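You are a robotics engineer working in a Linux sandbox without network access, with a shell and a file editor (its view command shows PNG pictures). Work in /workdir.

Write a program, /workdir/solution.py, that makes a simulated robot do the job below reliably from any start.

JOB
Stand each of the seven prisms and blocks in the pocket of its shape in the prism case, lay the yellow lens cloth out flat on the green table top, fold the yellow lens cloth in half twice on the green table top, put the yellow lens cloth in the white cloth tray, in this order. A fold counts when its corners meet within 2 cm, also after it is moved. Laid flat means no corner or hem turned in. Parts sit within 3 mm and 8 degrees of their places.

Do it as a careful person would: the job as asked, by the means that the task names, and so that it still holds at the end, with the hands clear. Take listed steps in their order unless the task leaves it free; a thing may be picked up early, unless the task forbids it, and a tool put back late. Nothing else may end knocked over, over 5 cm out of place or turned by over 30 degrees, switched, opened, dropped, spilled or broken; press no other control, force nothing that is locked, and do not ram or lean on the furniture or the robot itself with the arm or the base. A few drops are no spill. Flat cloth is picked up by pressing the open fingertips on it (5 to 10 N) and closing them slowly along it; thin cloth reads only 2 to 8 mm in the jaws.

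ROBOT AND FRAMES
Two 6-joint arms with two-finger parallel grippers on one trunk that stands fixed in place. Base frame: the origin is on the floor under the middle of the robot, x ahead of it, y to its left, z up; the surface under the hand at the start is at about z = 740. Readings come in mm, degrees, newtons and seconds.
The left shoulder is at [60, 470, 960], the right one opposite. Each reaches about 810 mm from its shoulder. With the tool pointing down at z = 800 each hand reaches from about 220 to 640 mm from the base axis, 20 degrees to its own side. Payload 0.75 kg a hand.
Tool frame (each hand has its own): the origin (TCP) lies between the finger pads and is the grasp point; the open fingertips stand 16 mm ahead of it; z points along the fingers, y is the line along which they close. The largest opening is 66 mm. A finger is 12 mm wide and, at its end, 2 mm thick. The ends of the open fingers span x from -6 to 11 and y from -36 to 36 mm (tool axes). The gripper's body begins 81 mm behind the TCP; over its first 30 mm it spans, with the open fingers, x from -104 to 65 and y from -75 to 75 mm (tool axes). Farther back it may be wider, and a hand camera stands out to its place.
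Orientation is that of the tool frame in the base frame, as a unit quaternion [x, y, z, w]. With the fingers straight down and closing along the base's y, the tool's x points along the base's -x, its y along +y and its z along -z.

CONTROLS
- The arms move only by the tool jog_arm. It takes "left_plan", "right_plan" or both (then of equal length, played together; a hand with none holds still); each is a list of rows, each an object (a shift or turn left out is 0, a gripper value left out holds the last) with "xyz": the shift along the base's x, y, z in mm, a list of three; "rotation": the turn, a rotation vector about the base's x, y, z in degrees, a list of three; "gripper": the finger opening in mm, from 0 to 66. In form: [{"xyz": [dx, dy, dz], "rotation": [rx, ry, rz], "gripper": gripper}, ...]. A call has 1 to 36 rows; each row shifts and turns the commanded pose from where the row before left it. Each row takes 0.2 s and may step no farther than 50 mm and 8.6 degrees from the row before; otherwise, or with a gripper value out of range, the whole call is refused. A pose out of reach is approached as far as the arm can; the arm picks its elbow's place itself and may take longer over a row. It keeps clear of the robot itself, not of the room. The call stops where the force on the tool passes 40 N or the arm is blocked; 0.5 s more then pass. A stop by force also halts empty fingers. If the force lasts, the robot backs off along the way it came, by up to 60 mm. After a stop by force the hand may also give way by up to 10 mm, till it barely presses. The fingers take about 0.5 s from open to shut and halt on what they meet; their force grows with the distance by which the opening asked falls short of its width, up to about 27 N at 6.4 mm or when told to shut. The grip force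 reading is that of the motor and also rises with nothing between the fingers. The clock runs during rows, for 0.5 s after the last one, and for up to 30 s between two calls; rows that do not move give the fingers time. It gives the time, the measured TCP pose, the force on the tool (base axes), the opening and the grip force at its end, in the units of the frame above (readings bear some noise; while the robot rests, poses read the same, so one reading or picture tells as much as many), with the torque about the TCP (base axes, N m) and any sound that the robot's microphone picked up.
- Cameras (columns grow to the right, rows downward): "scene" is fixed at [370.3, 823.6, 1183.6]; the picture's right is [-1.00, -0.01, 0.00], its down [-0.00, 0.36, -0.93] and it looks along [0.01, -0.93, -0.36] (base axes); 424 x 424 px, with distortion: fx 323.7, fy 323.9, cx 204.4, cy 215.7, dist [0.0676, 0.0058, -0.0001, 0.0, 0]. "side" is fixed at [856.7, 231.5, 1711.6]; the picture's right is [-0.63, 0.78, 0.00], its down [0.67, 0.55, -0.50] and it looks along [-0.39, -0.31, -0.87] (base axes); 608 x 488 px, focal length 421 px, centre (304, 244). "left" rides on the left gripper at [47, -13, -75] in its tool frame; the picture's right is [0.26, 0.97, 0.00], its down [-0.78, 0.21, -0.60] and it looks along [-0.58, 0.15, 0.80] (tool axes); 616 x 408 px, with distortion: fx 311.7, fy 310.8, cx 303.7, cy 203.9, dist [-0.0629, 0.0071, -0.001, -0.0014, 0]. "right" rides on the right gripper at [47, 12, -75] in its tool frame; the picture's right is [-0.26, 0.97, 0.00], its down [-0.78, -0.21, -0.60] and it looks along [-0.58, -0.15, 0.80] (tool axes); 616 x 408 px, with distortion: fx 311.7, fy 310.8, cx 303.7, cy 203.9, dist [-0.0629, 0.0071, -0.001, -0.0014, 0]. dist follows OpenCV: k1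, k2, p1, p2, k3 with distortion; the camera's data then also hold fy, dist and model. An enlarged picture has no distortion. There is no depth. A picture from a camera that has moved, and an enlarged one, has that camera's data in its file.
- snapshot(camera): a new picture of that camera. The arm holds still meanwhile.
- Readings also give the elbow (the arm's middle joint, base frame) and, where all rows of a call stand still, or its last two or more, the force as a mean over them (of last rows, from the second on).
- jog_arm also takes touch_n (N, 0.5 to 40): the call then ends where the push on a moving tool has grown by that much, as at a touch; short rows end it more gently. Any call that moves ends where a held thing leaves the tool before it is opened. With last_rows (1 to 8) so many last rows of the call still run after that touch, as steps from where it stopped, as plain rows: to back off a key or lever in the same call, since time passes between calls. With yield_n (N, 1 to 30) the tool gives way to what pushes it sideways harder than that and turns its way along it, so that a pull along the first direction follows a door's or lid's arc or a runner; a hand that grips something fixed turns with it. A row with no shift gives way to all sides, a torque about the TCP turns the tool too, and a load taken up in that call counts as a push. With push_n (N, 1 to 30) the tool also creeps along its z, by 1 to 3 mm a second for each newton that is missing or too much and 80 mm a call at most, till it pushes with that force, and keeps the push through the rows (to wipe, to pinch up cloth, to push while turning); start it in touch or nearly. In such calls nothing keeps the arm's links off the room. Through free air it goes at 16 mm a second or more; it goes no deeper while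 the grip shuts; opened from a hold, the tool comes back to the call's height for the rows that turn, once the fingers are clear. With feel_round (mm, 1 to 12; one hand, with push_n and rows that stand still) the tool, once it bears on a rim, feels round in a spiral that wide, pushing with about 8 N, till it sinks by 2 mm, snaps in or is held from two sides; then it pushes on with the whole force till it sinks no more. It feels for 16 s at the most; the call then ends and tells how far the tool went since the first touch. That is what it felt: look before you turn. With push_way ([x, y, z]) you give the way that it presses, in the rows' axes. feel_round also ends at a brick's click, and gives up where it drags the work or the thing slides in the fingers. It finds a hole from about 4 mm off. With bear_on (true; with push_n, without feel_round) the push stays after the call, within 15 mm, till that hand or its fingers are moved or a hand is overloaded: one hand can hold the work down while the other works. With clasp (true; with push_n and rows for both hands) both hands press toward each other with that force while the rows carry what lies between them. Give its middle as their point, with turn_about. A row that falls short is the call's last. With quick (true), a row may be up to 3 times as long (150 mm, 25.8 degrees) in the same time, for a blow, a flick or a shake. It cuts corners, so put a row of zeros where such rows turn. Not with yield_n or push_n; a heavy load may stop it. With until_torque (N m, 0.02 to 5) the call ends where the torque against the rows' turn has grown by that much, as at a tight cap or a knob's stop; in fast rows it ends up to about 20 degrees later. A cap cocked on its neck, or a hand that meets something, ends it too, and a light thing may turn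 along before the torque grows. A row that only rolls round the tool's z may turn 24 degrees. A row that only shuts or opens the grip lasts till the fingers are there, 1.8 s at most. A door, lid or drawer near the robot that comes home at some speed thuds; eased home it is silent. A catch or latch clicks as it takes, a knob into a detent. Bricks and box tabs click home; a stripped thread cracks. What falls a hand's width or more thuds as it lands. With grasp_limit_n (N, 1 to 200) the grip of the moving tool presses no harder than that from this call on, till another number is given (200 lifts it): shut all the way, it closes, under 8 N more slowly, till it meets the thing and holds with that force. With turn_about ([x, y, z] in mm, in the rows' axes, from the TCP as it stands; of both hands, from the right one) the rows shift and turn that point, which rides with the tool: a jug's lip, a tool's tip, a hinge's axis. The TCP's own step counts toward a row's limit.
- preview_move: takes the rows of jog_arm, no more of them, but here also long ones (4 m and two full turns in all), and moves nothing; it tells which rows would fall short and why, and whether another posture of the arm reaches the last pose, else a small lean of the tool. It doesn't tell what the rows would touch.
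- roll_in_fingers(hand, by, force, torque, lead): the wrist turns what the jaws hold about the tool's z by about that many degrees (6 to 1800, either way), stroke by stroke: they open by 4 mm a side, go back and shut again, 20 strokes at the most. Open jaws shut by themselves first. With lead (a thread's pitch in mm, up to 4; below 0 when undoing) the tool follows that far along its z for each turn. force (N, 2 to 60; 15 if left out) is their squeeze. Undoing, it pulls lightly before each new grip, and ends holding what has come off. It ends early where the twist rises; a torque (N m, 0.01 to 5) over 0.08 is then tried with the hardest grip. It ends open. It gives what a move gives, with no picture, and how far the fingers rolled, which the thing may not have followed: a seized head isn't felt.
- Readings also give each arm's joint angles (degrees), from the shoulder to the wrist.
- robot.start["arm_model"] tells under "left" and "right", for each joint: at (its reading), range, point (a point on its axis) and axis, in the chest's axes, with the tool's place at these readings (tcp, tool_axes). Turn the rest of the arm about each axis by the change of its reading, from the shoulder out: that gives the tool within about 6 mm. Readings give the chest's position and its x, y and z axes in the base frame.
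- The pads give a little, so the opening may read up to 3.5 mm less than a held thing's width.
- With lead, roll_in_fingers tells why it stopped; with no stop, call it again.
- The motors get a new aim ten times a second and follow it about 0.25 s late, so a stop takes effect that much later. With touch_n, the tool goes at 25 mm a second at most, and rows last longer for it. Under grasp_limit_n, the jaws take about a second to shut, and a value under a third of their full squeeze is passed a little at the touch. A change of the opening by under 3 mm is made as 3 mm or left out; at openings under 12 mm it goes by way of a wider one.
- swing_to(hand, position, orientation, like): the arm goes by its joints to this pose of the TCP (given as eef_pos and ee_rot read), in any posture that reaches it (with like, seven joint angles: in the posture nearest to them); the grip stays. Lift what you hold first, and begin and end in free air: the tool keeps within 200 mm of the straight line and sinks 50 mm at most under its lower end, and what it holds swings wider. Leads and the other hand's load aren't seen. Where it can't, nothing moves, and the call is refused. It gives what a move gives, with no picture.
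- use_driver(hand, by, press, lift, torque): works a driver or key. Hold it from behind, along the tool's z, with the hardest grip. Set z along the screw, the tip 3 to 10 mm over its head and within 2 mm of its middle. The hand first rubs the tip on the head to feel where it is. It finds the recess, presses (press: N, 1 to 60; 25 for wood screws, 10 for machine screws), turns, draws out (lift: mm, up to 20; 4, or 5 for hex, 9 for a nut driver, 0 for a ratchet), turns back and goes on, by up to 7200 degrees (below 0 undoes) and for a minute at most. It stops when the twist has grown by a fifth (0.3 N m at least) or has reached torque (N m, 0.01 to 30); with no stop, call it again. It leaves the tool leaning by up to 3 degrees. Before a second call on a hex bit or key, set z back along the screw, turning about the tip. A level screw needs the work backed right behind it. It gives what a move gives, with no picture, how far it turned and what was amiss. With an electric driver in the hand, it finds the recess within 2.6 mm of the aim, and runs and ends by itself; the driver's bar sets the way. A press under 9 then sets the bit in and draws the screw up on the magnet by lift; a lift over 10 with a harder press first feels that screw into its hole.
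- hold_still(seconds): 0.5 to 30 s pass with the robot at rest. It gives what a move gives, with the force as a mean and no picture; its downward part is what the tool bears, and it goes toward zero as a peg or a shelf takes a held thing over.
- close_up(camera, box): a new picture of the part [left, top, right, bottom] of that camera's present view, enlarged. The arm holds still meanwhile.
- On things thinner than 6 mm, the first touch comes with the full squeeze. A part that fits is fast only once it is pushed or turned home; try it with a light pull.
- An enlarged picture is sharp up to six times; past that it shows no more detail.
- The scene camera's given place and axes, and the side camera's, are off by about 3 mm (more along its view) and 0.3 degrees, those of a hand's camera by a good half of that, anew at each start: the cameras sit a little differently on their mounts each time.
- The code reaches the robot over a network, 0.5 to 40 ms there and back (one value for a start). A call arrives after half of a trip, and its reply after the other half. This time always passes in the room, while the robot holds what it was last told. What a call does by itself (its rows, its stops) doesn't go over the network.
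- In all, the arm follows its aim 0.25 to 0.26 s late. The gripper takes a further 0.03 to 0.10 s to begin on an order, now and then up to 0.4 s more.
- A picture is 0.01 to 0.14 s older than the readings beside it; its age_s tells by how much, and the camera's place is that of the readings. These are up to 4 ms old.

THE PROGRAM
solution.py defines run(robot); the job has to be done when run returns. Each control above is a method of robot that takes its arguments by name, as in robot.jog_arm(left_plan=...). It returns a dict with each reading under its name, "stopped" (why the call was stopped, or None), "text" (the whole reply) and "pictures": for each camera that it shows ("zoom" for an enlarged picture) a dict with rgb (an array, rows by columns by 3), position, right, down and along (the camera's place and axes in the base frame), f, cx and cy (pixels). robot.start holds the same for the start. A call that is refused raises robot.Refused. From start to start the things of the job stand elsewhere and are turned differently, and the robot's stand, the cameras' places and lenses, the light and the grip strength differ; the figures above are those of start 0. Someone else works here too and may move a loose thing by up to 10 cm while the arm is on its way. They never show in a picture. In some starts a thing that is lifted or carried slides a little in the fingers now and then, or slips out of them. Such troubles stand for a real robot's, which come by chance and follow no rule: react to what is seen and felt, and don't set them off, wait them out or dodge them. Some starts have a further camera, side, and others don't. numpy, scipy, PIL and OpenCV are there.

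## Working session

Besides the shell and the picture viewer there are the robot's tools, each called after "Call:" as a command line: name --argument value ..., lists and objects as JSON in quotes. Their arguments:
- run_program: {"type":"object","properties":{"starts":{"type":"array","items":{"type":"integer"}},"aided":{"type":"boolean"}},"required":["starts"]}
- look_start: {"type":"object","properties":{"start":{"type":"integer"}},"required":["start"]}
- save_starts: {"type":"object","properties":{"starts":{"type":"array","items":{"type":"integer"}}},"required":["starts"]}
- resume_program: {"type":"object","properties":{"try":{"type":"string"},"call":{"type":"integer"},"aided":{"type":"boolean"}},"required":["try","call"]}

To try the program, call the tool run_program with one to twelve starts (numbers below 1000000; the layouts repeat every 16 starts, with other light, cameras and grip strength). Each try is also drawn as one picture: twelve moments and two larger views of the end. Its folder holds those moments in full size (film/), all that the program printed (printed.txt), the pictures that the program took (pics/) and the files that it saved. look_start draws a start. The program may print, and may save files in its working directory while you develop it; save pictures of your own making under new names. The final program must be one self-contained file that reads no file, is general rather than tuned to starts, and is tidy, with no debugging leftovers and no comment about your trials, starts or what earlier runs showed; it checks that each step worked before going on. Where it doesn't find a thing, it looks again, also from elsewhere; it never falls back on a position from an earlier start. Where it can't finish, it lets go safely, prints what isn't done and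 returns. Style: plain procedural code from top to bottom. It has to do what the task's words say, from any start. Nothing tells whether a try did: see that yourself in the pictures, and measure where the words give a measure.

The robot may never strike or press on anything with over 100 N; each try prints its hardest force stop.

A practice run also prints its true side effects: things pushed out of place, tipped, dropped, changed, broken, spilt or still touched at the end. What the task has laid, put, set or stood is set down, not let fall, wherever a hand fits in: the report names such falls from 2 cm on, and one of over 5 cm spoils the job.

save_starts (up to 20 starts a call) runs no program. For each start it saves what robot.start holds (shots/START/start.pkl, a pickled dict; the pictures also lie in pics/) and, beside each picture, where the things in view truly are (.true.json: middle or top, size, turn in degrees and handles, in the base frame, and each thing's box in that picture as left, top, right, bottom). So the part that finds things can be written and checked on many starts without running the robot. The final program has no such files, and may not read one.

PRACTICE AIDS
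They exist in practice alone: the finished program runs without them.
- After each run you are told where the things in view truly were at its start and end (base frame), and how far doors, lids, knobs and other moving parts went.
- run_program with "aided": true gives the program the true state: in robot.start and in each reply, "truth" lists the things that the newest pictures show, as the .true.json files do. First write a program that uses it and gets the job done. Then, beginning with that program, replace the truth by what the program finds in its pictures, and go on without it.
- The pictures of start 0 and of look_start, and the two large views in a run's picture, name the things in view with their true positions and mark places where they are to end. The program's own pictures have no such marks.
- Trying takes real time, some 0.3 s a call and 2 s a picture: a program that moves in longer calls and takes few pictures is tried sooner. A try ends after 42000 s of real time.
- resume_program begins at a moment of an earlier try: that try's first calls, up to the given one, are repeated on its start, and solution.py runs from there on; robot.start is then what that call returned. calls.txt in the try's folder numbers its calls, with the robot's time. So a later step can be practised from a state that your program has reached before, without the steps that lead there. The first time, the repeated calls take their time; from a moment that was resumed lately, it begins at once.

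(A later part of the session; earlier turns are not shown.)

```bash
cd /workdir && cat src/80_fold.py src/88_job.py
```

```text
# ---------------------------------------------------------------- handling the cloth

TIP = np.array([0.0, 0.0, 16.0])
# A pinch has one fingertip on the cloth and ploughs a corner or hem up to it with the other. Its tries, in order:
# the opening, how far inside the cloth its middle lies, and how much lower the outer fingertip is, to stay on the table.
CLOTH_PINCHES = {"corner": [(32.0, 9.0, 1.0), (36.0, 14.0, 1.0), (32.0, 23.0, 0.0)],
                 "hem": [(40.0, 13.0, 0.7), (44.0, 17.0, 1.1), (40.0, 27.0, 0.0)]}


def tip(hand):
    return apply(tool(hand), TIP)


def tip_pose(point, yaw, lean):
    """The pose that puts the lower part of the fingertips on a point."""
    R = pointing(yaw, lean)
    return point + UP * 6.0 * abs(R[2, 0]) + np.clip(lean / 6.0, -4.0, 4.0) * bearing(yaw) - R @ TIP, R


def effort(hand, pose):
    """Joints for a pose and how awkward they are; (None, inf) out of reach."""
    q = posture_for(hand, pose)
    if q is None:
        return None, np.inf
    beyond = np.array([q[1] - 60.0, 48.0 - q[2], abs(q[3]), 40.0 - q[4], abs(q[5]) - 100.0]).clip(0)
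    return q, beyond @ [2.0, 1.5, 0.1, 1.0, 0.3]


def arm_points(hand, q):
    """Points on a hand's body and its forearm."""
    pose, (_, elbow, wrist) = tool_at(hand, q), chain(hand, q)
    forearm = [box_corners(point, [25.0] * 3) for point in np.linspace(wrist, elbow, 6)]
    return np.concatenate([apply(pose, BODY_CORNERS), apply(pose, BODY[:, 0]), [apply(pose, TIP)], *forearm])


def apart(ways):
    """How much room both hands leave each other in these stances."""
    for hand, way in ways.items():
        if "points" not in way:
            way["points"] = arm_points(hand, way["q"])
    return min(clearance(ways[a]["pose"], ways[a]["gape"], ways[b]["points"]) for a, b in (HANDS, HANDS[::-1]))


def things():
    """Points on the tray's rim, on the case and on the prisms."""
    rim = along_outline(SQUARE * TRAY_SIDE, 6.0, 0.0)[0]
    return np.concatenate([apply(world["tray"], rim + z * UP) for z in (8.0, TRAY_HEIGHT - 3.0)] + [obstacles(None)])


def stances(hand, options, gape=0.0):
    """From (point, yaw, lean, cost), the ways in which a hand can have its fingertips there; the best first."""
    ways, points = [], things()
    for point, yaw, lean, cost in options:
        pose = tip_pose(point, yaw, lean)
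        q, awkward = effort(hand, pose)
        if q is not None:
            room = clearance(pose, gape, points[np.abs(points - pose[0]).max(axis=1) < 170.0])
            cost += awkward + 0.25 * abs(lean - 15.0) + 3.0 * max(0.0, 14.0 - room)
            if room > 4.0:
                ways.append({"cost": cost, "point": point, "yaw": yaw, "lean": lean, "gape": gape, "pose": pose, "q": q})
    return sorted(ways, key=lambda way: way["cost"])


def joint_stances(options):
    """Choices from each hand's stances that keep the hands apart; the best first."""
    choices = itertools.product(*(ways[:36] for ways in options.values()))
    for choice in sorted(choices, key=lambda ways: sum(way["cost"] for way in ways)):
        if len(choice) == 1 or apart(dict(zip(options, choice))) > 30.0:
            yield dict(zip(options, choice))


def closing_way(corner, yaw):
    """The heading from the outer finger to the inner one."""
    return corner["inward"] + wrap(yaw + 90.0 - corner["inward"], 180.0)


def pinch_point(corner, depth):
    return lifted(corner["at"], TABLE_Z) + depth * bearing(corner["inward"])


def hover_joints(hand, way):
    """Joints that hold a hand over its stance, so that its camera has the spot in plain view; None out of reach."""
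    for back, rise in ((35.0, 70.0), (15.0, 55.0), (0.0, 40.0)):
        point = way["point"] + rise * UP - (back + 0.85 * rise * np.tan(np.radians(way["lean"]))) * bearing(way["yaw"])
        q = joints_for(hand, tip_pose(point, way["yaw"], way["lean"]), way["q"], 0.5)
        if q is not None:
            return q
    return None


def pinch_stances(hand, corner, penalty=lambda yaw: 0.0):
    """Stances for pinching a corner or a spot of a hem; `penalty` weighs the hand's heading."""
    kind, spread = ("hem", range(-20, 21, 10)) if corner.get("square") else ("corner", range(-45, 46, 15))
    (gape, depth, drop), found = CLOTH_PINCHES[kind][0], []
    options = [(pinch_point(corner, depth), yaw, lean, 0.1 * abs(off) + penalty(yaw))
               for off, side, lean in itertools.product(spread, (-90, 90), (-30, -15, 0, 15, 30, 40, 47))
               for yaw in [wrap(corner["inward"] + off + side)]]
    for way in stances(hand, options, gape)[:45]:
        way.update(kind=kind, corner=corner, hover=hover_joints(hand, way))
        way["cost"] += effort(hand, pinch_pose(way, -6.0, drop))[1] - effort(hand, way["pose"])[1]
        found += [way] * bool(way["hover"] is not None and way["cost"] < np.inf)
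    return sorted(found, key=lambda way: way["cost"])


def has_cloth(hand):
    return 0.8 < opening(hand) < 14.0


def sharpened(corner, view):
    """A corner as a close view shows it, but no farther off, as a raised one seems to be; None if it is not there."""
    cloth, green, seen = chart([view])
    outline, inward = outline_of(cloth) if cloth.any() else np.zeros((0, 2)), bearing(corner["inward"])[:2]
    outline = outline[(np.linalg.norm(outline - corner["at"], axis=1) < 28.0) & (map_at(depth_in(seen), outline) > 3.0)]
    if corner.get("square"):
        if map_at(green, [corner["at"] + 16.0 * inward])[0] or map_at(cloth, [corner["at"] - 20.0 * inward])[0]:
            return None
        off = np.median((outline - corner["at"]) @ inward) if len(outline) >= 8 else 0.0
        return dict(corner, at=corner["at"] + np.clip(off, -5.0, 5.0) * (abs(off) < 13.0) * inward)
    if len(outline) < 8:
        return None
    away = np.linalg.norm(outline - corner["at"], axis=1)
    found = outline[(outline @ inward + 0.2 * away if corner["angle"] < 140.0 else away).argmin()]
    sight = unit(corner["at"] - view["pose"][0][:2])
    return dict(corner, at=found - max(0.0, (found - corner["at"]) @ sight - 3.0) * sight)


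def inspect(chosen):
    """Take the hands over their stances, and give the corners as seen from there; None if one is not found."""
    swing_all({hand: way["hover"] for hand, way in chosen.items()}, TABLE_Z + 65.0)
    corners = {hand: sharpened(way["corner"], look(hand)) for hand, way in chosen.items()}
    return None if None in corners.values() else corners


def roll_for(way, drop, gape):
    """The turn that makes the outer fingertip lower than the inner one by `drop`."""
    return np.degrees(drop / np.maximum(gape, 14.0))[..., None] * bearing(closing_way(way["corner"], way["yaw"]) - 90.0)


def pinch_pose(way, height, drop):
    """A stance's pose at a height, rolled so that the outer fingertip is the lower one."""
    position, R = tip_pose(way["point"] + height * UP, way["yaw"], way["lean"])
    rolled = to_matrix(roll_for(way, drop, way["gape"])) @ R
    return position + (R - rolled) @ TIP + way["gape"] / 2 * abs(rolled[2, 1]) * UP, rolled


def rub(hand, rows, force, **options):
    """Play rows while the hand presses down."""
    plan = {hand + "_plan": [{}, {}] + rows + [{}]}
    take_readings(world["robot"].jog_arm(push_n=force, push_way=[0, 0, -1], **plan, **options))


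def press_and_close(chosen):
    """Press the open fingertips on the cloth's corners and close them slowly."""
    def poses(height):
        return {hand: pinch_pose(way, height, way["drop"]) for hand, way in chosen.items()}

    high = {hand: shifted(pose, -0.5 * chosen[hand]["lean"] * bearing(chosen[hand]["yaw"])) for hand, pose in poses(42.0).items()}
    move({hand: [high[hand], pose] for hand, pose in poses(13.0).items()}, 15.0, {hand: way["gape"] for hand, way in chosen.items()})
    settle(poses(8.0), 1.5, 2)
    if max(gap(tool(hand), pose)[0] for hand, pose in poses(8.0).items()) > 15.0:
        return
    move({hand: [pose] for hand, pose in poses(-2.0).items()}, 4.0)
    for hand, way in chosen.items():
        way["touch"] = lifted(tip(hand), TABLE_Z) + opening(hand) / 2 * bearing(closing_way(way["corner"], way["yaw"]))
    for _ in range(5):
        plans, rows = {}, int(max(opening(hand) for hand in chosen) / 4.0) + 1
        for hand, way in chosen.items():
            left = opening(hand) * (opening(hand) > 6.0)
            step = left / rows / 2 * bearing(closing_way(way["corner"], way["yaw"]))
            gapes = np.linspace(left, 0.0, rows + 1)
            plans[hand + "_plan"] = [{"gripper": left}] + [
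                {"gripper": float(gape), "xyz": step.tolist(), "rotation": roll.tolist()}
                for gape, roll in zip(gapes[1:], np.diff(roll_for(way, way["drop"], gapes), axis=0))] + [{}, {}]
        reply = take_readings(world["robot"].jog_arm(push_n=7.0, push_way=[0, 0, -1], **plans))
        if not reply["stopped"] and all(opening(hand) < 6.0 or reply[hand + "_gripper_force"] > 12.0 for hand in chosen):
            break
    if any(opening(hand) > 3.5 and world["readings"][hand + "_gripper_force"] < 12.0 for hand in chosen):
        log("EARLY", opening("left"), opening("right"))
        set_grips({hand: 0.0 for hand in chosen}, 3)


def release(hands, gape=24.0):
    """Open the fingers a little and lift them off the cloth."""
    set_grips({hand: gape for hand in hands}, 3)
    move({hand: [shifted(tool(hand), 25.0 * UP - 25.0 * tool(hand)[1][:, 2])] for hand in hands}, 10.0)


def pinch(chosen):
    """Pinch up the cloth at these stances, deeper where a hand misses. Tells whether all hands have got it."""
    empty = dict(chosen)
    for attempt in range(3):
        corners = inspect(empty)
        if corners is None:
            break
        for hand, way in empty.items():
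            gape, depth, drop = CLOTH_PINCHES[way["kind"]][attempt]
            way.update(corner=corners[hand], point=pinch_point(corners[hand], depth), gape=gape, depth=depth, drop=drop)
            world[hand]["stance"] = way
        press_and_close(empty)
        empty = {hand: way for hand, way in empty.items() if not has_cloth(hand) or opening(hand) < 1.25}
        if not empty:
            return True
        release(empty)
    if len(empty) < len(chosen):
        release([hand for hand in chosen if hand not in empty])
    return False


def plan_way(ways, yaws, start):
    """Poses that lead the fingertips through points, near the headings wished for, with the hands leaning as their
    reach needs. Gives them and the last stances, or None."""
    poses, last = {hand: [] for hand in ways}, start
    for k in range(len(next(iter(ways.values())))):
        choices = {}
        for hand, way in ways.items():
            yaw, lean, most = last[hand]["yaw"], last[hand]["lean"], min(47.0 + 0.4 * (way[k][2] - TABLE_Z), 85.0)
            choices[hand] = stances(hand, [
                (way[k], yaw + spin, min(lean + tilt, most), 0.15 * (abs(spin) + abs(tilt)) + 0.4 * abs(wrap(yaw + spin - yaws[hand][k])))
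                for spin in (-80, -50, -30, -15, -5, 0, 5, 15, 30, 50, 80) for tilt in (-40, -25, -10, 0, 10, 25, 40)
                if -36.0 < lean + tilt <= most + 10.0])
        last = next(joint_stances(choices), None)
        if last is None:
            return None
        for hand, way in last.items():
            poses[hand].append(way["pose"])
    return poses, last


def lead(ways, yaws, speed=25.0):
    """Lead the fingertips through points. Tells whether they got through, still holding the cloth."""
    plan = plan_way(ways, yaws, {hand: world[hand]["stance"] for hand in ways})
    if plan is None or not all(has_cloth(hand) for hand in ways):
        return False
    for hand in ways:
        world[hand]["stance"] = plan[1][hand]
    return move(plan[0], speed) and all(has_cloth(hand) for hand in ways)


def bar():
    """Middle, heading from right to left, and length of the line between the fingertips of both hands."""
    line = tip("left") - tip("right")
    return (tip("left") + tip("right")) / 2, heading(line), np.linalg.norm(line)


def lead_bar(steps, speed=25.0):
    """Lead the line between the fingertips through steps like those of bar(); the hands turn with it."""
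    ways = {hand: [middle + side * length * bearing(angle) for middle, angle, length in steps]
            for hand, side in zip(HANDS, (0.5, -0.5))}
    return lead(ways, {hand: [angle + world[hand]["to bar"] for _, angle, _ in steps] for hand in HANDS}, speed)


def stretch(middle, angle, length, most):
    """Draw the hands apart till the cloth holds them back. Gives the length at which it is just taut."""
    while length < most and lead_bar([(middle, angle, length + 9.0)], 10.0):
        length += 9.0
        taut = bar()[2]
        if taut < length - 6.0:
            lead_bar([(middle, angle, 2 * taut - length - 6.0)], 10.0)
            return taut - 6.0
    return length


def draping(end, out, hang, room=np.inf):
    """The fingertips' way down that trails a hanging cloth onto the table, to lie from `end` along `out`.

    It begins no farther from `end` than `room` times the hanging length.
    """
    steps = [(1.34, 1.2), (1.22, 1.03), (0.97, 0.88), (0.6, 0.55), (0.25, 0.2), (0.08, 0.04), (0.0, 0.0)]
    return [np.maximum(end + hang * min(x, room) * out + (hang * z + 7.0) * UP, [205.0, -np.inf, 0.0]) for x, z in steps]


def lay_down(end, out, across):
    """Lift the cloth by both hands, draw it taut and trail it onto the table. Tells whether it went well."""
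    middle, angle, length = bar()
    for hand in HANDS:
        world[hand]["to bar"] = world[hand]["stance"]["yaw"] - angle
    top = draping(end, out, 280.0, 0.7)[0]
    rise = [(lifted(middle + t * (top - middle), TABLE_Z + z * (top[2] - TABLE_Z)), angle + t * wrap(across - angle),
             length - 6.0) for t, z in ((0.0, 0.15), (0.05, 0.4), (0.2, 0.7), (0.45, 0.9), (0.7, 1.0), (1.0, 1.0))]
    if not lead_bar(rise):
        return False
    length = stretch(top, across, length - 6.0, 340.0)
    return any(lead_bar([(point, across, length) for point in draping(end, out, 280.0, room)])
               for room in (1.34, 1.24, 1.14, 1.04, 0.9, 0.7))


def trail(hand, way, yaw):
    """Lift the cloth by one hand till it hangs free, and trail it down this way. Tells whether it went well."""
    first = tip(hand)
    rise = [lifted(first + t * (way[0] - first), max(first[2], TABLE_Z + z * (way[0][2] - TABLE_Z)))
            for t, z in ((0.0, 0.13), (0.0, 0.4), (0.1, 0.65), (0.3, 0.9), (0.7, 1.0))]
    return lead({hand: rise + way}, {hand: [yaw] * len(rise + way)})


def trail_across(hand, place):
    """Trail the cloth along a free strip of the table that both hands reach. Gives its direction, or None."""
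    blocked, lanes, shoulder = cKDTree(things()[things()[:, 0] > 200.0, :2]), [], world[hand]["shoulder"]
    for angle, x, y in itertools.product(range(0, 360, 15), (-30, 0, 30, 60), range(-90, 91, 30)):
        out = bearing(angle)
        lane = place[0] + [x, y, 0.0] + np.outer(np.linspace(-190.0, 190.0, 17), out)
        cost = (130.0 - blocked.query(lane[:, :2])[0].min()).clip(0) + 4.0 * (265.0 - lane[:, 0].min()).clip(0)
        reach = np.linalg.norm([(lane[0] - shoulder)[:2], (draping(lane[0], out, 360.0)[0] - shoulder)[:2]], axis=1)
        cost += 1.5 * (reach - [680.0, 720.0]).clip(0).sum() + 0.3 * abs(lane[8, 1]) + 0.3 * abs(abs(out[1]) * 100.0 - 70.0)
        lanes.append((cost, lane[0], out))
    lanes.sort(key=lambda lane: lane[0])
    for (_, end, out), room in itertools.product(lanes[:12:4] + lanes[20:200:30], (1.34, 1.15, 0.95)):
        if has_cloth(hand) and trail(hand, draping(end, out, 360.0, room), heading(end - shoulder)):
            return out
    return None


def put_down(place):
    """Set down whatever the hands still hold, and let go of it."""
    holding = [hand for hand in HANDS if has_cloth(hand)]
    if holding and tip(holding[-1])[2] > TABLE_Z + 30.0:
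        hand = max(holding, key=opening)
        other, holding = HANDS[hand == "left"], [hand]
        release([other], 66.0)
        swing(other, rest(other))
        if trail_across(hand, place) is None and has_cloth(hand):
            outward = heading(place[0] - world[hand]["shoulder"])
            low = stances(hand, [(place[0] + 20.0 * UP - back * bearing(outward), outward, lean, back)
                                 for lean in (0, 15, 30, 45) for back in (0.0, 60.0, 120.0)])
            if low:
                swing(hand, low[0]["q"], TABLE_Z + 200.0, 25.0)
    if holding:
        release(holding)


def push_tray(travel):
    """Slide the tray to the right or to the left, with the open right fingers at the middle of its side."""
    middle, way = world["tray"][0], world["tray"][1][:, 1] * np.sign(travel[1])
    first, last = (lifted(point - TRAY_SIDE / 2 * way, TABLE_Z + 8.0) for point in (middle - 28.0 * way, middle + travel - 11.0 * way))
    points = (first + 60.0 * UP, first, first + 17.0 * way, last, last - 15.0 * way + 60.0 * UP)
    for lean, side in itertools.product((0, 15, -15, 30), (0, 180)):
        poses = [tip_pose(point, heading(way) + side, lean) for point in points]
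        joints = [posture_for("right", pose) for pose in poses]
        if all(q is not None for q in joints) and np.ptp(joints, axis=0).max() < 75.0:
            return swing("right", joints[0], grip=60.0) and all(move({"right": [pose]}, 12.0) for pose in poses[1:])
    return False


def see_tray():
    """Find the tray anew, where it was or elsewhere. Tells whether it was found."""
    views = []
    for spot in (world["tray"][0], (420, -250), (420, -500), (420, 30)):
        views += watch(spot)
        found = find_tray(views)
        if found:
            world["tray"] = found
            return True
    return False


def shift_tray(travel):
    """Push the tray along the table, and keep count of how far it has been pushed."""
    before = world["tray"]
    step_aside(["left"])
    push_tray(travel)
    world["tray"] = shifted(before, travel)
    see_tray()
    error = world["tray"][0] - before[0] - travel
    log("tray", world["tray"][0], heading(world["tray"][1][:, 0]), error)
    world["pushed"] = world["pushed"] + travel + error


def clear_place():
    """Push the tray aside and choose a place for the flat cloth. Tells whether the tray was found."""
    views = watch((420, -350)) + watch((420, 30))
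    cloth, green, seen = chart(views)
    world.update(pushed=np.zeros(3), tray=find_tray(views),
                 cloth=MAP[cloth].mean(axis=0) if cloth.any() else np.array([580.0, -300.0, TABLE_Z]))
    if world["tray"] is None:
        world["tray"] = np.array([420.0, -400.0, TABLE_Z]), np.eye(3)
        if not see_tray():
            return False
    vacated = region_of(rectangle(world["tray"], TRAY_SIDE + 50.0, TRAY_SIDE + 50.0))
    room = depth_in(ndimage.binary_closing(green | cloth | vacated | ~seen, np.ones((3, 3))))
    world["place"], world["strip place"] = choose_place(room), choose_strip_place(room)
    log("place", world["strip place"], world["place"][0], heading(world["place"][1][:, 0]), "tray", world["tray"][0], heading(world["tray"][1][:, 0]))
    make_room()
    return True


def make_room():
    """Push the tray to the right of the places of the cloth, if it does not stand there."""
    border = min(rectangle(world["place"], CLOTH_SIDE, CLOTH_SIDE)[:, 1].min(), world["strip place"][1] - 280.0) - 35.0
    for _ in range(3):
        x, excess = world["tray"][0][0], rectangle(world["tray"], TRAY_SIDE, TRAY_SIDE)[:, 1].max() - border
        if excess > 12.0:
            shift_tray(np.array([np.clip(x, 370.0, 420.0) - x, -excess, 0.0]))


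def make_strip():
    outline = spread_cloth()
    if outline is None:
        return "laying the cloth flat"
    result("flat")
    checkpoint("flat")
    quad = quadrangle(outline, 0.0)
    lack = 280.0 - quad[1:3, 0].min()
    if lack > 10.0:
        drag(pinch_point(on_side(quad, 3, 0.5 + 0.15 * np.sign(quad[1, 0] - quad[2, 0])), 90.0), lack * bearing(0.0))
        outline, quad = see_quadrangle()
    if not fold_once(quad):
        return "the first fold"
    return press_strip()


def press_strip():
    checkpoint("fold1")
    outline, quad = see_quadrangle()
    result("fold1")
    if outline is None or not measures(quad, outline, CLOTH_SIDE / 2, CLOTH_SIDE):
        return "the first fold"
    for k in (1, 2):
        iron(corner_of(outline, quad, k))
    crease(quad, 3, (0.5, 0.82))
    return None


def make_packet():
    checkpoint("strip")
    outline, quad = see_quadrangle()
    result("creased1")
    if outline is None or not measures(quad, outline, CLOTH_SIDE / 2, CLOTH_SIDE):
        return "the first fold"
    if not fold_again(quad, outline):
        return "the second fold"
    outline, quad = see_quadrangle()
    result("fold2")
    if outline is None or not measures(quad, outline, CLOTH_SIDE / 2, CLOTH_SIDE / 2):
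        return "the second fold"
    return None


def stow_packet():
    checkpoint("packet")
    see_tray()
    make_room()
    for _ in range(5):
        outline, quad = see_quadrangle()
        result("creased2")
        if outline is None or not measures(quad, outline, CLOTH_SIDE / 2, CLOTH_SIDE / 2):
            return "the second fold"
        lack = world["strip place"][1] - 60.0 - on_side(quad, 2)["at"][1]
        if lack > 30.0:
            drag(quad.mean(axis=0), lack * bearing(90.0))
        elif stow(quad):
            break
    else:
        return "putting the cloth in the tray"
    outline, quad = see_quadrangle()
    result("stowed")
    checkpoint("stowed")
    measures(quad, outline, CLOTH_SIDE / 2, CLOTH_SIDE / 2)
    return None


def fold_and_stow():
    """One go at the cloth, from whatever state it is in. Gives the step that failed, or None."""
    return make_strip() or make_packet() or stow_packet()
```

```bash
cd /workdir && cat src/87_folds.py
```

```text
# ---------------------------------------------------------------- folding the cloth

def grab(quad):
    """Pinch the near hem of the flat cloth with both hands, a little inside its corners.

    Gives the middle of the holds in the frame of that hem; None if the hands did not get clean holds.
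    """
    share, frame = 45.0 / sides_of(quad)[1], frame_of(on_side(quad, 1))
    spots = {"left": on_side(quad, 1, share), "right": on_side(quad, 1, 1.0 - share)}
    chosen = next(joint_stances({
        hand: pinch_stances(hand, spot, lambda yaw: 0.5 * abs(wrap(yaw + 90.0 - spot["inward"], 180.0)))
        for hand, spot in spots.items()}), None)
    log("hem", chosen and [w["cost"] for w in chosen.values()], quad.round().tolist())
    if chosen is None or not pinch(chosen):
        return None
    if max(map(opening, HANDS)) > 3.4:
        release(HANDS, 40.0)
        return None
    held = {hand: apply(inverse(frame), way["touch"] - lifted(way["corner"]["at"] - spots[hand]["at"], 0.0))
            for hand, way in chosen.items()}
    middle = np.mean(list(held.values()), axis=0)
    for hand, point in held.items():
        world[hand]["hold"] = point - middle + 3.0 * unit(point - middle), frame[1].T @ tool(hand)[1]
    return middle


def tilted(point, R):
    """The pose that puts the lower part of the shut fingertips on a point."""
    return point + UP * (6.0 * abs(R[2, 0]) + 3.0 * abs(R[2, 1])) - R @ TIP, R


def holding_stances(hand, point, R, last):
    """Stances with the fingertips on a point that stray little from the orientation R and from the joints `last`."""
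    ways, points, outward = [], things(), heading(point - world[hand]["shoulder"])
    points, height = points[np.abs(points - point).max(axis=1) < 190.0], point[2] - TABLE_Z
    for twist, lean, roll in itertools.product((0, -12, 12, -25, 25, -40, 40), (-30, -15, 0, 10, 20, 30, 45, 60), (0, -20, 20)):
        pose = tilted(point, to_matrix(roll * bearing(outward) - lean * bearing(outward + 90.0)) @ turn(2, twist) @ R)
        q, awkward = effort(hand, pose)
        if q is None or apply(pose, BODY_CORNERS)[:, 2].min() < TABLE_Z + 12.0:
            continue
        room = clearance(pose, 0.0, points)
        if room > 4.0 and pose[1][2, 2] < np.interp(height, (10.0, 120.0), (-0.66, -0.1)):
            cost = 0.5 * abs(twist) + np.interp(height, (20.0, 200.0), (0.35, 0.12)) * np.hypot(lean, roll)
            cost += 0.6 * awkward + 3.0 * max(0.0, 14.0 - room) + 0.08 * np.abs(q - last)[3:].sum()
            ways.append({"cost": cost, "gape": 0.0, "pose": pose, "q": q})
    return sorted(ways, key=lambda way: way["cost"])


def convey(hands, steps, speed=25.0):
    """Lead the held side of the cloth through steps, each the middle of the holds and the side's inward heading.

    Tells whether the hands got through, still holding it.
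    """
    poses, last = {hand: [] for hand in hands}, world
    for middle, inward in steps:
        frame = middle, turn(2, inward)
        last = next(joint_stances({
            hand: holding_stances(hand, *compose(frame, world[hand]["hold"]), last[hand]["q"])
            for hand in hands}), None)
        if last is None:
            log("NO WAY", middle, inward)
            return False
        for hand in hands:
            poses[hand].append(last[hand]["pose"])
    for hand in hands:
        world[hand]["stance"] = dict(world[hand]["stance"], pose=poses[hand][-1])
    return all(map(has_cloth, hands)) and move(poses, speed) and all(map(has_cloth, hands))


def rising(top, inward):
    """Steps from where the hands hold a hem up to the point `top`, turning it to an inward heading."""
    first, across, _ = bar()
    swivel = wrap(inward + 90.0 - across, 180.0)
    return [(lifted(first + t * (top - first), TABLE_Z + z * (top[2] - TABLE_Z)), inward - (1.0 - t) * swivel)
            for t, z in ((0.0, 0.14), (0.05, 0.45), (0.2, 0.8), (0.5, 0.97), (1.0, 1.0))]


def open_toward(hands, way, gape):
    """Settle at the end of a way and open, so that only the fingers on the side `way` move."""
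    settle({hand: world[hand]["stance"]["pose"] for hand in hands}, 1.5, 2)
    probe("down", hands)
    plans = {}
    for hand in hands:
        across = tool(hand)[1][:, 1]
        step = across * np.sign(across @ way) * (gape - opening(hand)) / 12
        plans[hand + "_plan"] = [{"gripper": float(g), "xyz": step.tolist()} for g in np.linspace(opening(hand), gape, 7)[1:]] + [{}]
    take_readings(world["robot"].jog_arm(**plans))


def slide_off(hands, shifts):
    return move({hand: [shifted(tool(hand), shift) for shift in shifts] for hand in hands}, 10.0)


def touch_down(hand, pose):
    return move({hand: [shifted(pose, 10.0 * UP)]}, 12.0) and move({hand: [shifted(pose, -1.0 * UP)]}, 4.0)


def bear_on(point, yaws, gape, travel=np.zeros(3), roll=np.zeros(3)):
    """Set the fingertips of the hand that suits best on the cloth, with reach left for a travel. Gives the hand or None."""
    point, best = lifted(point, TABLE_Z + 2.0), (np.inf, None, None)
    for hand in HANDS:
        for way in stances(hand, [(point, yaw, lean, 0.1 * abs(lean)) for yaw in yaws for lean in (-15, 0, 15, 30, 40)], 60.0):
            pose = tilted(point, to_matrix(roll) @ way["pose"][1])
            cost = way["cost"] + max(effort(hand, shifted(pose, shift))[1] for shift in (-4.0 * UP, travel, 45.0 * UP))
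            cost += 0.03 * reach_to(hand, point) + 0.03 * np.abs(way["q"] - world[hand]["q"]).max()
            best = min(best, (cost, hand, pose), key=lambda option: option[0])
    _, hand, pose = best
    if hand is None:
        return None
    step_aside([HANDS[hand == "left"]])
    swing(hand, posture_for(hand, shifted(pose, 45.0 * UP)), TABLE_Z + 45.0, grip=gape)
    return hand if touch_down(hand, pose) else None


def crease(quad, side, shares):
    """Press the open fingertips on spots along a fold, so that it lasts."""
    for share in shares:
        spot = on_side(quad, side, share)
        hand = bear_on(pinch_point(spot, 11.0), (spot["inward"], spot["inward"] + 180.0), 46.0)
        if hand:
            rub(hand, [{}], 7.0)
            slide_off([hand], [35.0 * UP])


def iron(corner, depth=74.0, press=True):
    """Stroke a corner that may be turned up: one fingertip holds the cloth while the other sweeps outward over it."""
    out, axis = -bearing(corner["inward"]), bearing(corner["inward"] + 90.0)
    hand = bear_on(pinch_point(corner, depth), (heading(axis), heading(-axis)), 14.0, 30.0 * out, 12.0 * axis)
    if hand:
        gapes = np.linspace(14.0, 64.0, 11)
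        rolls = np.diff(np.interp(gapes, (14.0, 24.0, 44.0, 64.0), (12.0, 9.0, 6.5, 6.0)))
        rows = [{"xyz": (2.5 * out).tolist(), "rotation": (roll * axis).tolist(), "gripper": float(gape)}
                for gape, roll in zip(gapes[1:], rolls)]
        rows += [{}] + [{"rotation": (-2.0 * axis).tolist()}] * 3 * press
        rub(hand, rows, 3.0, turn_about=(tool(hand)[1] @ TIP).tolist())
        probe("ironed", [hand])
        slide_off([hand], [40.0 * UP])


def drag(point, travel):
    """Slide the cloth along the table under the fingertips."""
    hand = bear_on(point, range(-90, 91, 15), 40.0, travel)
    if hand:
        rub(hand, [{"xyz": (travel / 10).tolist()}] * 10, 3.0)
        slide_off([hand], [40.0 * UP])
        world["cloth"] = world["cloth"] + travel


def see_quadrangle():
    """The cloth's outline and its quadrangle, seen from above; two times None if there is none."""
    outline = see_cloth()
    return outline, None if outline is None else quadrangle(outline, 0.0)


def measures(quad, outline, depth, length):
    """Tells whether the cloth is a rectangle of about this depth, ahead of the robot, and this length."""
    excess = sides_of(quad) - [depth, length, depth, length]
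    stray = shape_of(outline, [{"at": corner} for corner in quad])[1]
    log("MEASURES", sides_of(quad).round(), round(stray))
    return excess.min() > -22.0 and excess.max() < 18.0 and stray < 18.0


def fold_once(quad):
    """Hang the flat cloth by a hem, trail half of it away onto the table and lay the other half back on it.

    Tells whether the hands got through with it.
    """
    width, bite = sides_of(quad)[[1, 3]].mean(), grab(quad)
    if bite is None:
        return False
    out, hang, world["cloth"] = bearing(0.0), CLOTH_SIDE - bite[0], world["strip place"]
    aim = world["cloth"] - CLOTH_SIDE / 4 * out, np.eye(3)
    way = [(apply(aim, hang * np.array([x, 0.0, z])) + 7.0 * UP, 0.0)
           for x, z in ((-0.2, 1.16), (-0.12, 1.04), (0.12, 0.9), (0.37, 0.68), (0.57, 0.45))]
    up = rising(apply(aim, hang * np.array([0.1, 0.0, 1.19])), 0.0)
    rim, tangents = along_outline(SQUARE * [70.0, width] + [35.0, 0.0], 5.0, 10.0)
    rim, normals = rim[rim[:, 0] < 65.0], np.cross(tangents, UP)[rim[:, 0] < 65.0]

    def free_hem(guess, reach):
        probe("look", [])
        motion, misfit = displacement(apply(guess, rim), normals @ guess[1].T, [look(hand) for hand in HANDS], reach)
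        return compose(motion, guess), misfit

    def lay_on(goal, steps):
        return convey(HANDS, [(apply(goal, bite + [x - 3.0, 0.0, z]), heading(goal[1][:, 0])) for x, z in steps], 18.0)

    for steps in (up + way[:1], way[-2::-1], way[-2::-1]):
        if not (convey(HANDS, steps) and convey(HANDS, way[1:])):
            return False
        goal, misfit = free_hem(aim, 45.0)
        if misfit < 3.5:
            break
    if not (lay_on(goal, ((88, 95), (47, 55))) and lay_on(free_hem(goal, 12.0)[0], ((18, 26), (0, 12), (0, 7)))):
        return False
    open_toward(HANDS, -out, 36.0)
    return slide_off(HANDS, [10.0 * UP, 35.0 * UP])


def arc(first, last, angles):
    """Points of the upright half circle from one point of the table to another."""
    middle, half = (first + last) / 2, (last - first) / 2
    return [middle - x * half + (0.95 * z * np.linalg.norm(half) + 9.0) * UP for x, z, _ in map(bearing, angles)]


def ramp(point, inward, pitch, gape):
    """The pose of a hand on its side, pointing down by `pitch`, that has its lower fingertip on a point."""
    R = to_matrix((90.0 - pitch) * bearing(inward - 90.0)) @ pointing(inward - 90.0)
    return point - R @ (TIP - [0.0, gape / 2 + 2.5, 0.0]), R


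def low_tip():
    return apply(tool("right"), TIP - [0.0, opening("right") / 2 + 2.5, 0.0])


def move_upper_finger(gape):
    """Open or shut the right hand so that its lower finger stays where it is."""
    gapes = np.linspace(opening("right"), gape, int(abs(gape - opening("right")) / 6.0) + 2)
    step = tool("right")[1][:, 1] * (gapes[1] - gapes[0]) / 2
    rows = [{"xyz": step.tolist(), "gripper": float(g)} for g in gapes[1:]]
    take_readings(world["robot"].jog_arm(right_plan=rows + [{}, {}]))


def hold_down(point, yaw, beside):
    """Press the left fingertips on the cloth, clear of the right hand's stance `beside`. Tells whether they bear."""
    options = [(point + 2.5 * UP, yaw + off, lean, 0.2 * abs(off)) for off in (0, 15, 30) for lean in (20, 30, 40, 47)]
    for way in stances("left", options, 46.0):
        over = posture_for("left", shifted(way["pose"], 45.0 * UP))
        if over is not None and apart({"left": way, "right": beside}) > 20.0:
            if swing("left", over, TABLE_Z + 45.0, grip=46.0) and touch_down("left", way["pose"]):
                rub("left", [{}], 5.0, bear_on=True)
                return True
    return False


def glide(point, inward, pitch):
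    """Slide the lower fingertip of the right hand along the table to a point, turning the hand about it."""
    for _ in range(3):
        shift = lifted(point - low_tip(), 0.0)
        twist = to_rotvec(ramp(point, inward, pitch, 0.0)[1] @ tool("right")[1].T)
        rows = min(int(max(np.linalg.norm(shift), np.linalg.norm(twist)) / 3.0), 33)
        if rows > 1:
            rub("right", [{"xyz": (shift / rows).tolist(), "rotation": (twist / rows).tolist()}] * rows, 3.0,
                turn_about=(low_tip() - tool("right")[0]).tolist())


def scoop(entry, spot):
    """Slide a right finger under a fold at `entry`, while the left hand holds the cloth down, and grip all its layers
    at `spot`. Gives the fingertips' place in the frame of that spot, or None."""
    inward, first, last = spot["inward"], pinch_point(entry, -18.0), pinch_point(spot, 22.0)
    over = joints_for("right", ramp(first + 50.0 * UP, entry["inward"], 33.0, 66.0), USUAL_WRIST)
    under = joints_for("right", ramp(last, inward, 33.0, 66.0), USUAL_WRIST)
    if over is None or under is None or not swing("right", over, TABLE_Z + 45.0, grip=66.0):
        return None
    if not hold_down(pinch_point(spot, 78.0), inward + 180.0, {"q": under, "pose": tool_at("right", under), "gape": 66.0}):
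        return None
    touch_down("right", ramp(first, entry["inward"], 33.0, 66.0))
    glide(pinch_point(entry, 25.0), entry["inward"], 33.0)
    probe("in", ["right"])
    glide(last, inward, 33.0)
    probe("slid", ["right"])
    slide_off(["left"], [40.0 * UP, 70.0 * (UP - unit(lifted(last - world["left"]["shoulder"], 0.0)))])
    glide(last, inward, 47.0)
    move_upper_finger(0.0)
    bite = apply(inverse(frame_of(spot)), lifted(tip("right"), TABLE_Z))
    log("scooped", bite, opening("right"))
    probe("shut", ["right"])
    if has_cloth("right"):
        return bite
    move_upper_finger(30.0)
    slide_off(["right"], [5.0 * UP - 30.0 * bearing(inward), 50.0 * UP - 40.0 * bearing(inward)])
    return None


def bear_along(steps, speed):
    """Lead the gripping right fingertips through steps (point, inward, pitch). Tells whether they still hold the cloth."""
    return move({"right": [tilted(step[0], ramp(*step, 0.0)[1]) for step in steps]}, speed) and has_cloth("right")


def fold_again(quad, outline):
    """Lay the right end of the folded strip on its left end. Tells whether the hand got through with it."""
    end, fold = on_side(quad, 2, 0.44), on_side(quad, 3, 0.04)
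    bite = scoop(dict(fold, inward=fold["inward"] - 45.0), end)
    if bite is None:
        return False
    across = 0.44 * sides_of(quad)[2] - bite[1]
    first, goal = apply(frame_of(end), bite), frame_of(on_side(quad, 0, 1.0))
    goal = apply(goal, [bite[0] + 7.0, across, 0.0]), goal[1] @ turn(2, 180.0)
    pull = min(goal[0][1] + 130.0, 220.0) * unit(first - goal[0])
    first, goal = first + pull, shifted(goal, pull)
    rim, tangents = along_outline(SQUARE * [60.0, sides_of(quad)[0]] + [30.0, 0.0], 3.0, 8.0)
    frame, own = shifted(frame_of(on_side(quad, 0)), pull), rim[:, 0] < 55.0
    rim, normals = apply(frame, rim[own]), np.cross(tangents, UP)[own] @ frame[1].T

    def page_turn(angles):
        headings = np.interp(angles, (60, 150), (end["inward"], heading(goal[1][:, 0])))
        return list(zip(arc(first, goal[0], angles), headings, np.clip(angles, 47.0, END_PITCH)))

    drawn = [(first - 0.85 * pull + 40.0 * UP, end["inward"], 47.0), (first + 45.0 * UP, end["inward"], 47.0)]
    if not bear_along(drawn + page_turn((30, 50, 70, 90, 105)), 16.0):
        return False
    q = viewpoint("left", frame[0], 260.0, sight_line(-70.0, 35.0))
    if q is not None and swing("left", q, grip=66.0):
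        probe("look", [])
        crept = displacement(rim, normals, [look("left")], 35.0)[0]
        first, goal = apply(crept, first), compose(crept, goal)
    step_aside(["left"])
    probe("up", ["right"])
    way = page_turn((125, 145, 160, 170, 180))
    if not bear_along(way, 16.0):
        return False
    world["right"]["stance"] = {"pose": tilted(way[-1][0], ramp(*way[-1], 0.0)[1])}
    out = goal[1][:, 0]
    checkpoint("landed")
    open_toward(["right"], -out, 20.0)
    probe("opened", ["right"])
    slide_off(["right"], [12.0 * out, 28.0 * out + 5.0 * UP, 40.0 * out + 50.0 * UP])
    probe("released", ["right"])
    world["cloth"] = goal[0] - 50.0 * out
    return True


END_PITCH = 120.0


def stow(quad):
    """Take the packet by its second fold and draw it over the rim into the tray. Tells whether the hand got through."""
    spine, tray = on_side(quad, 2), world["tray"]
    bite = scoop(spine, spine)
    if bite is None:
        return False
    inward = spine["inward"] + wrap(heading(tray[1][:, 0]) - spine["inward"], 90.0)
    goal = compose((tray[0], turn(2, inward)), (np.array([bite[0] - sides_of(quad)[[1, 3]].mean() / 2, bite[1], 0.0]), np.eye(3)))

    def poses(steps):
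        return [ramp(apply(goal, [x, 0.0, z]), inward, pitch, opening("right")) for x, z, pitch in steps]

    way = [ramp(low_tip() + 45.0 * UP - 25.0 * bearing(spine["inward"]), spine["inward"], 45.0, opening("right"))]
    way += poses(((170, 50, 45), (20, 48, 45), (4, 36, 50), (0, 5, 58)))
    world["cloth"] = tray[0]
    if not (move({"right": way}, 14.0) and has_cloth("right")):
        return False
    probe("down", ["right"])
    move_upper_finger(24.0)
    move({"right": poses(((-10, 4, 70), (-24, 5, 88)))}, 5.0)
    probe("back", ["right"])
    return slide_off(["right"], [60.0 * UP])
```

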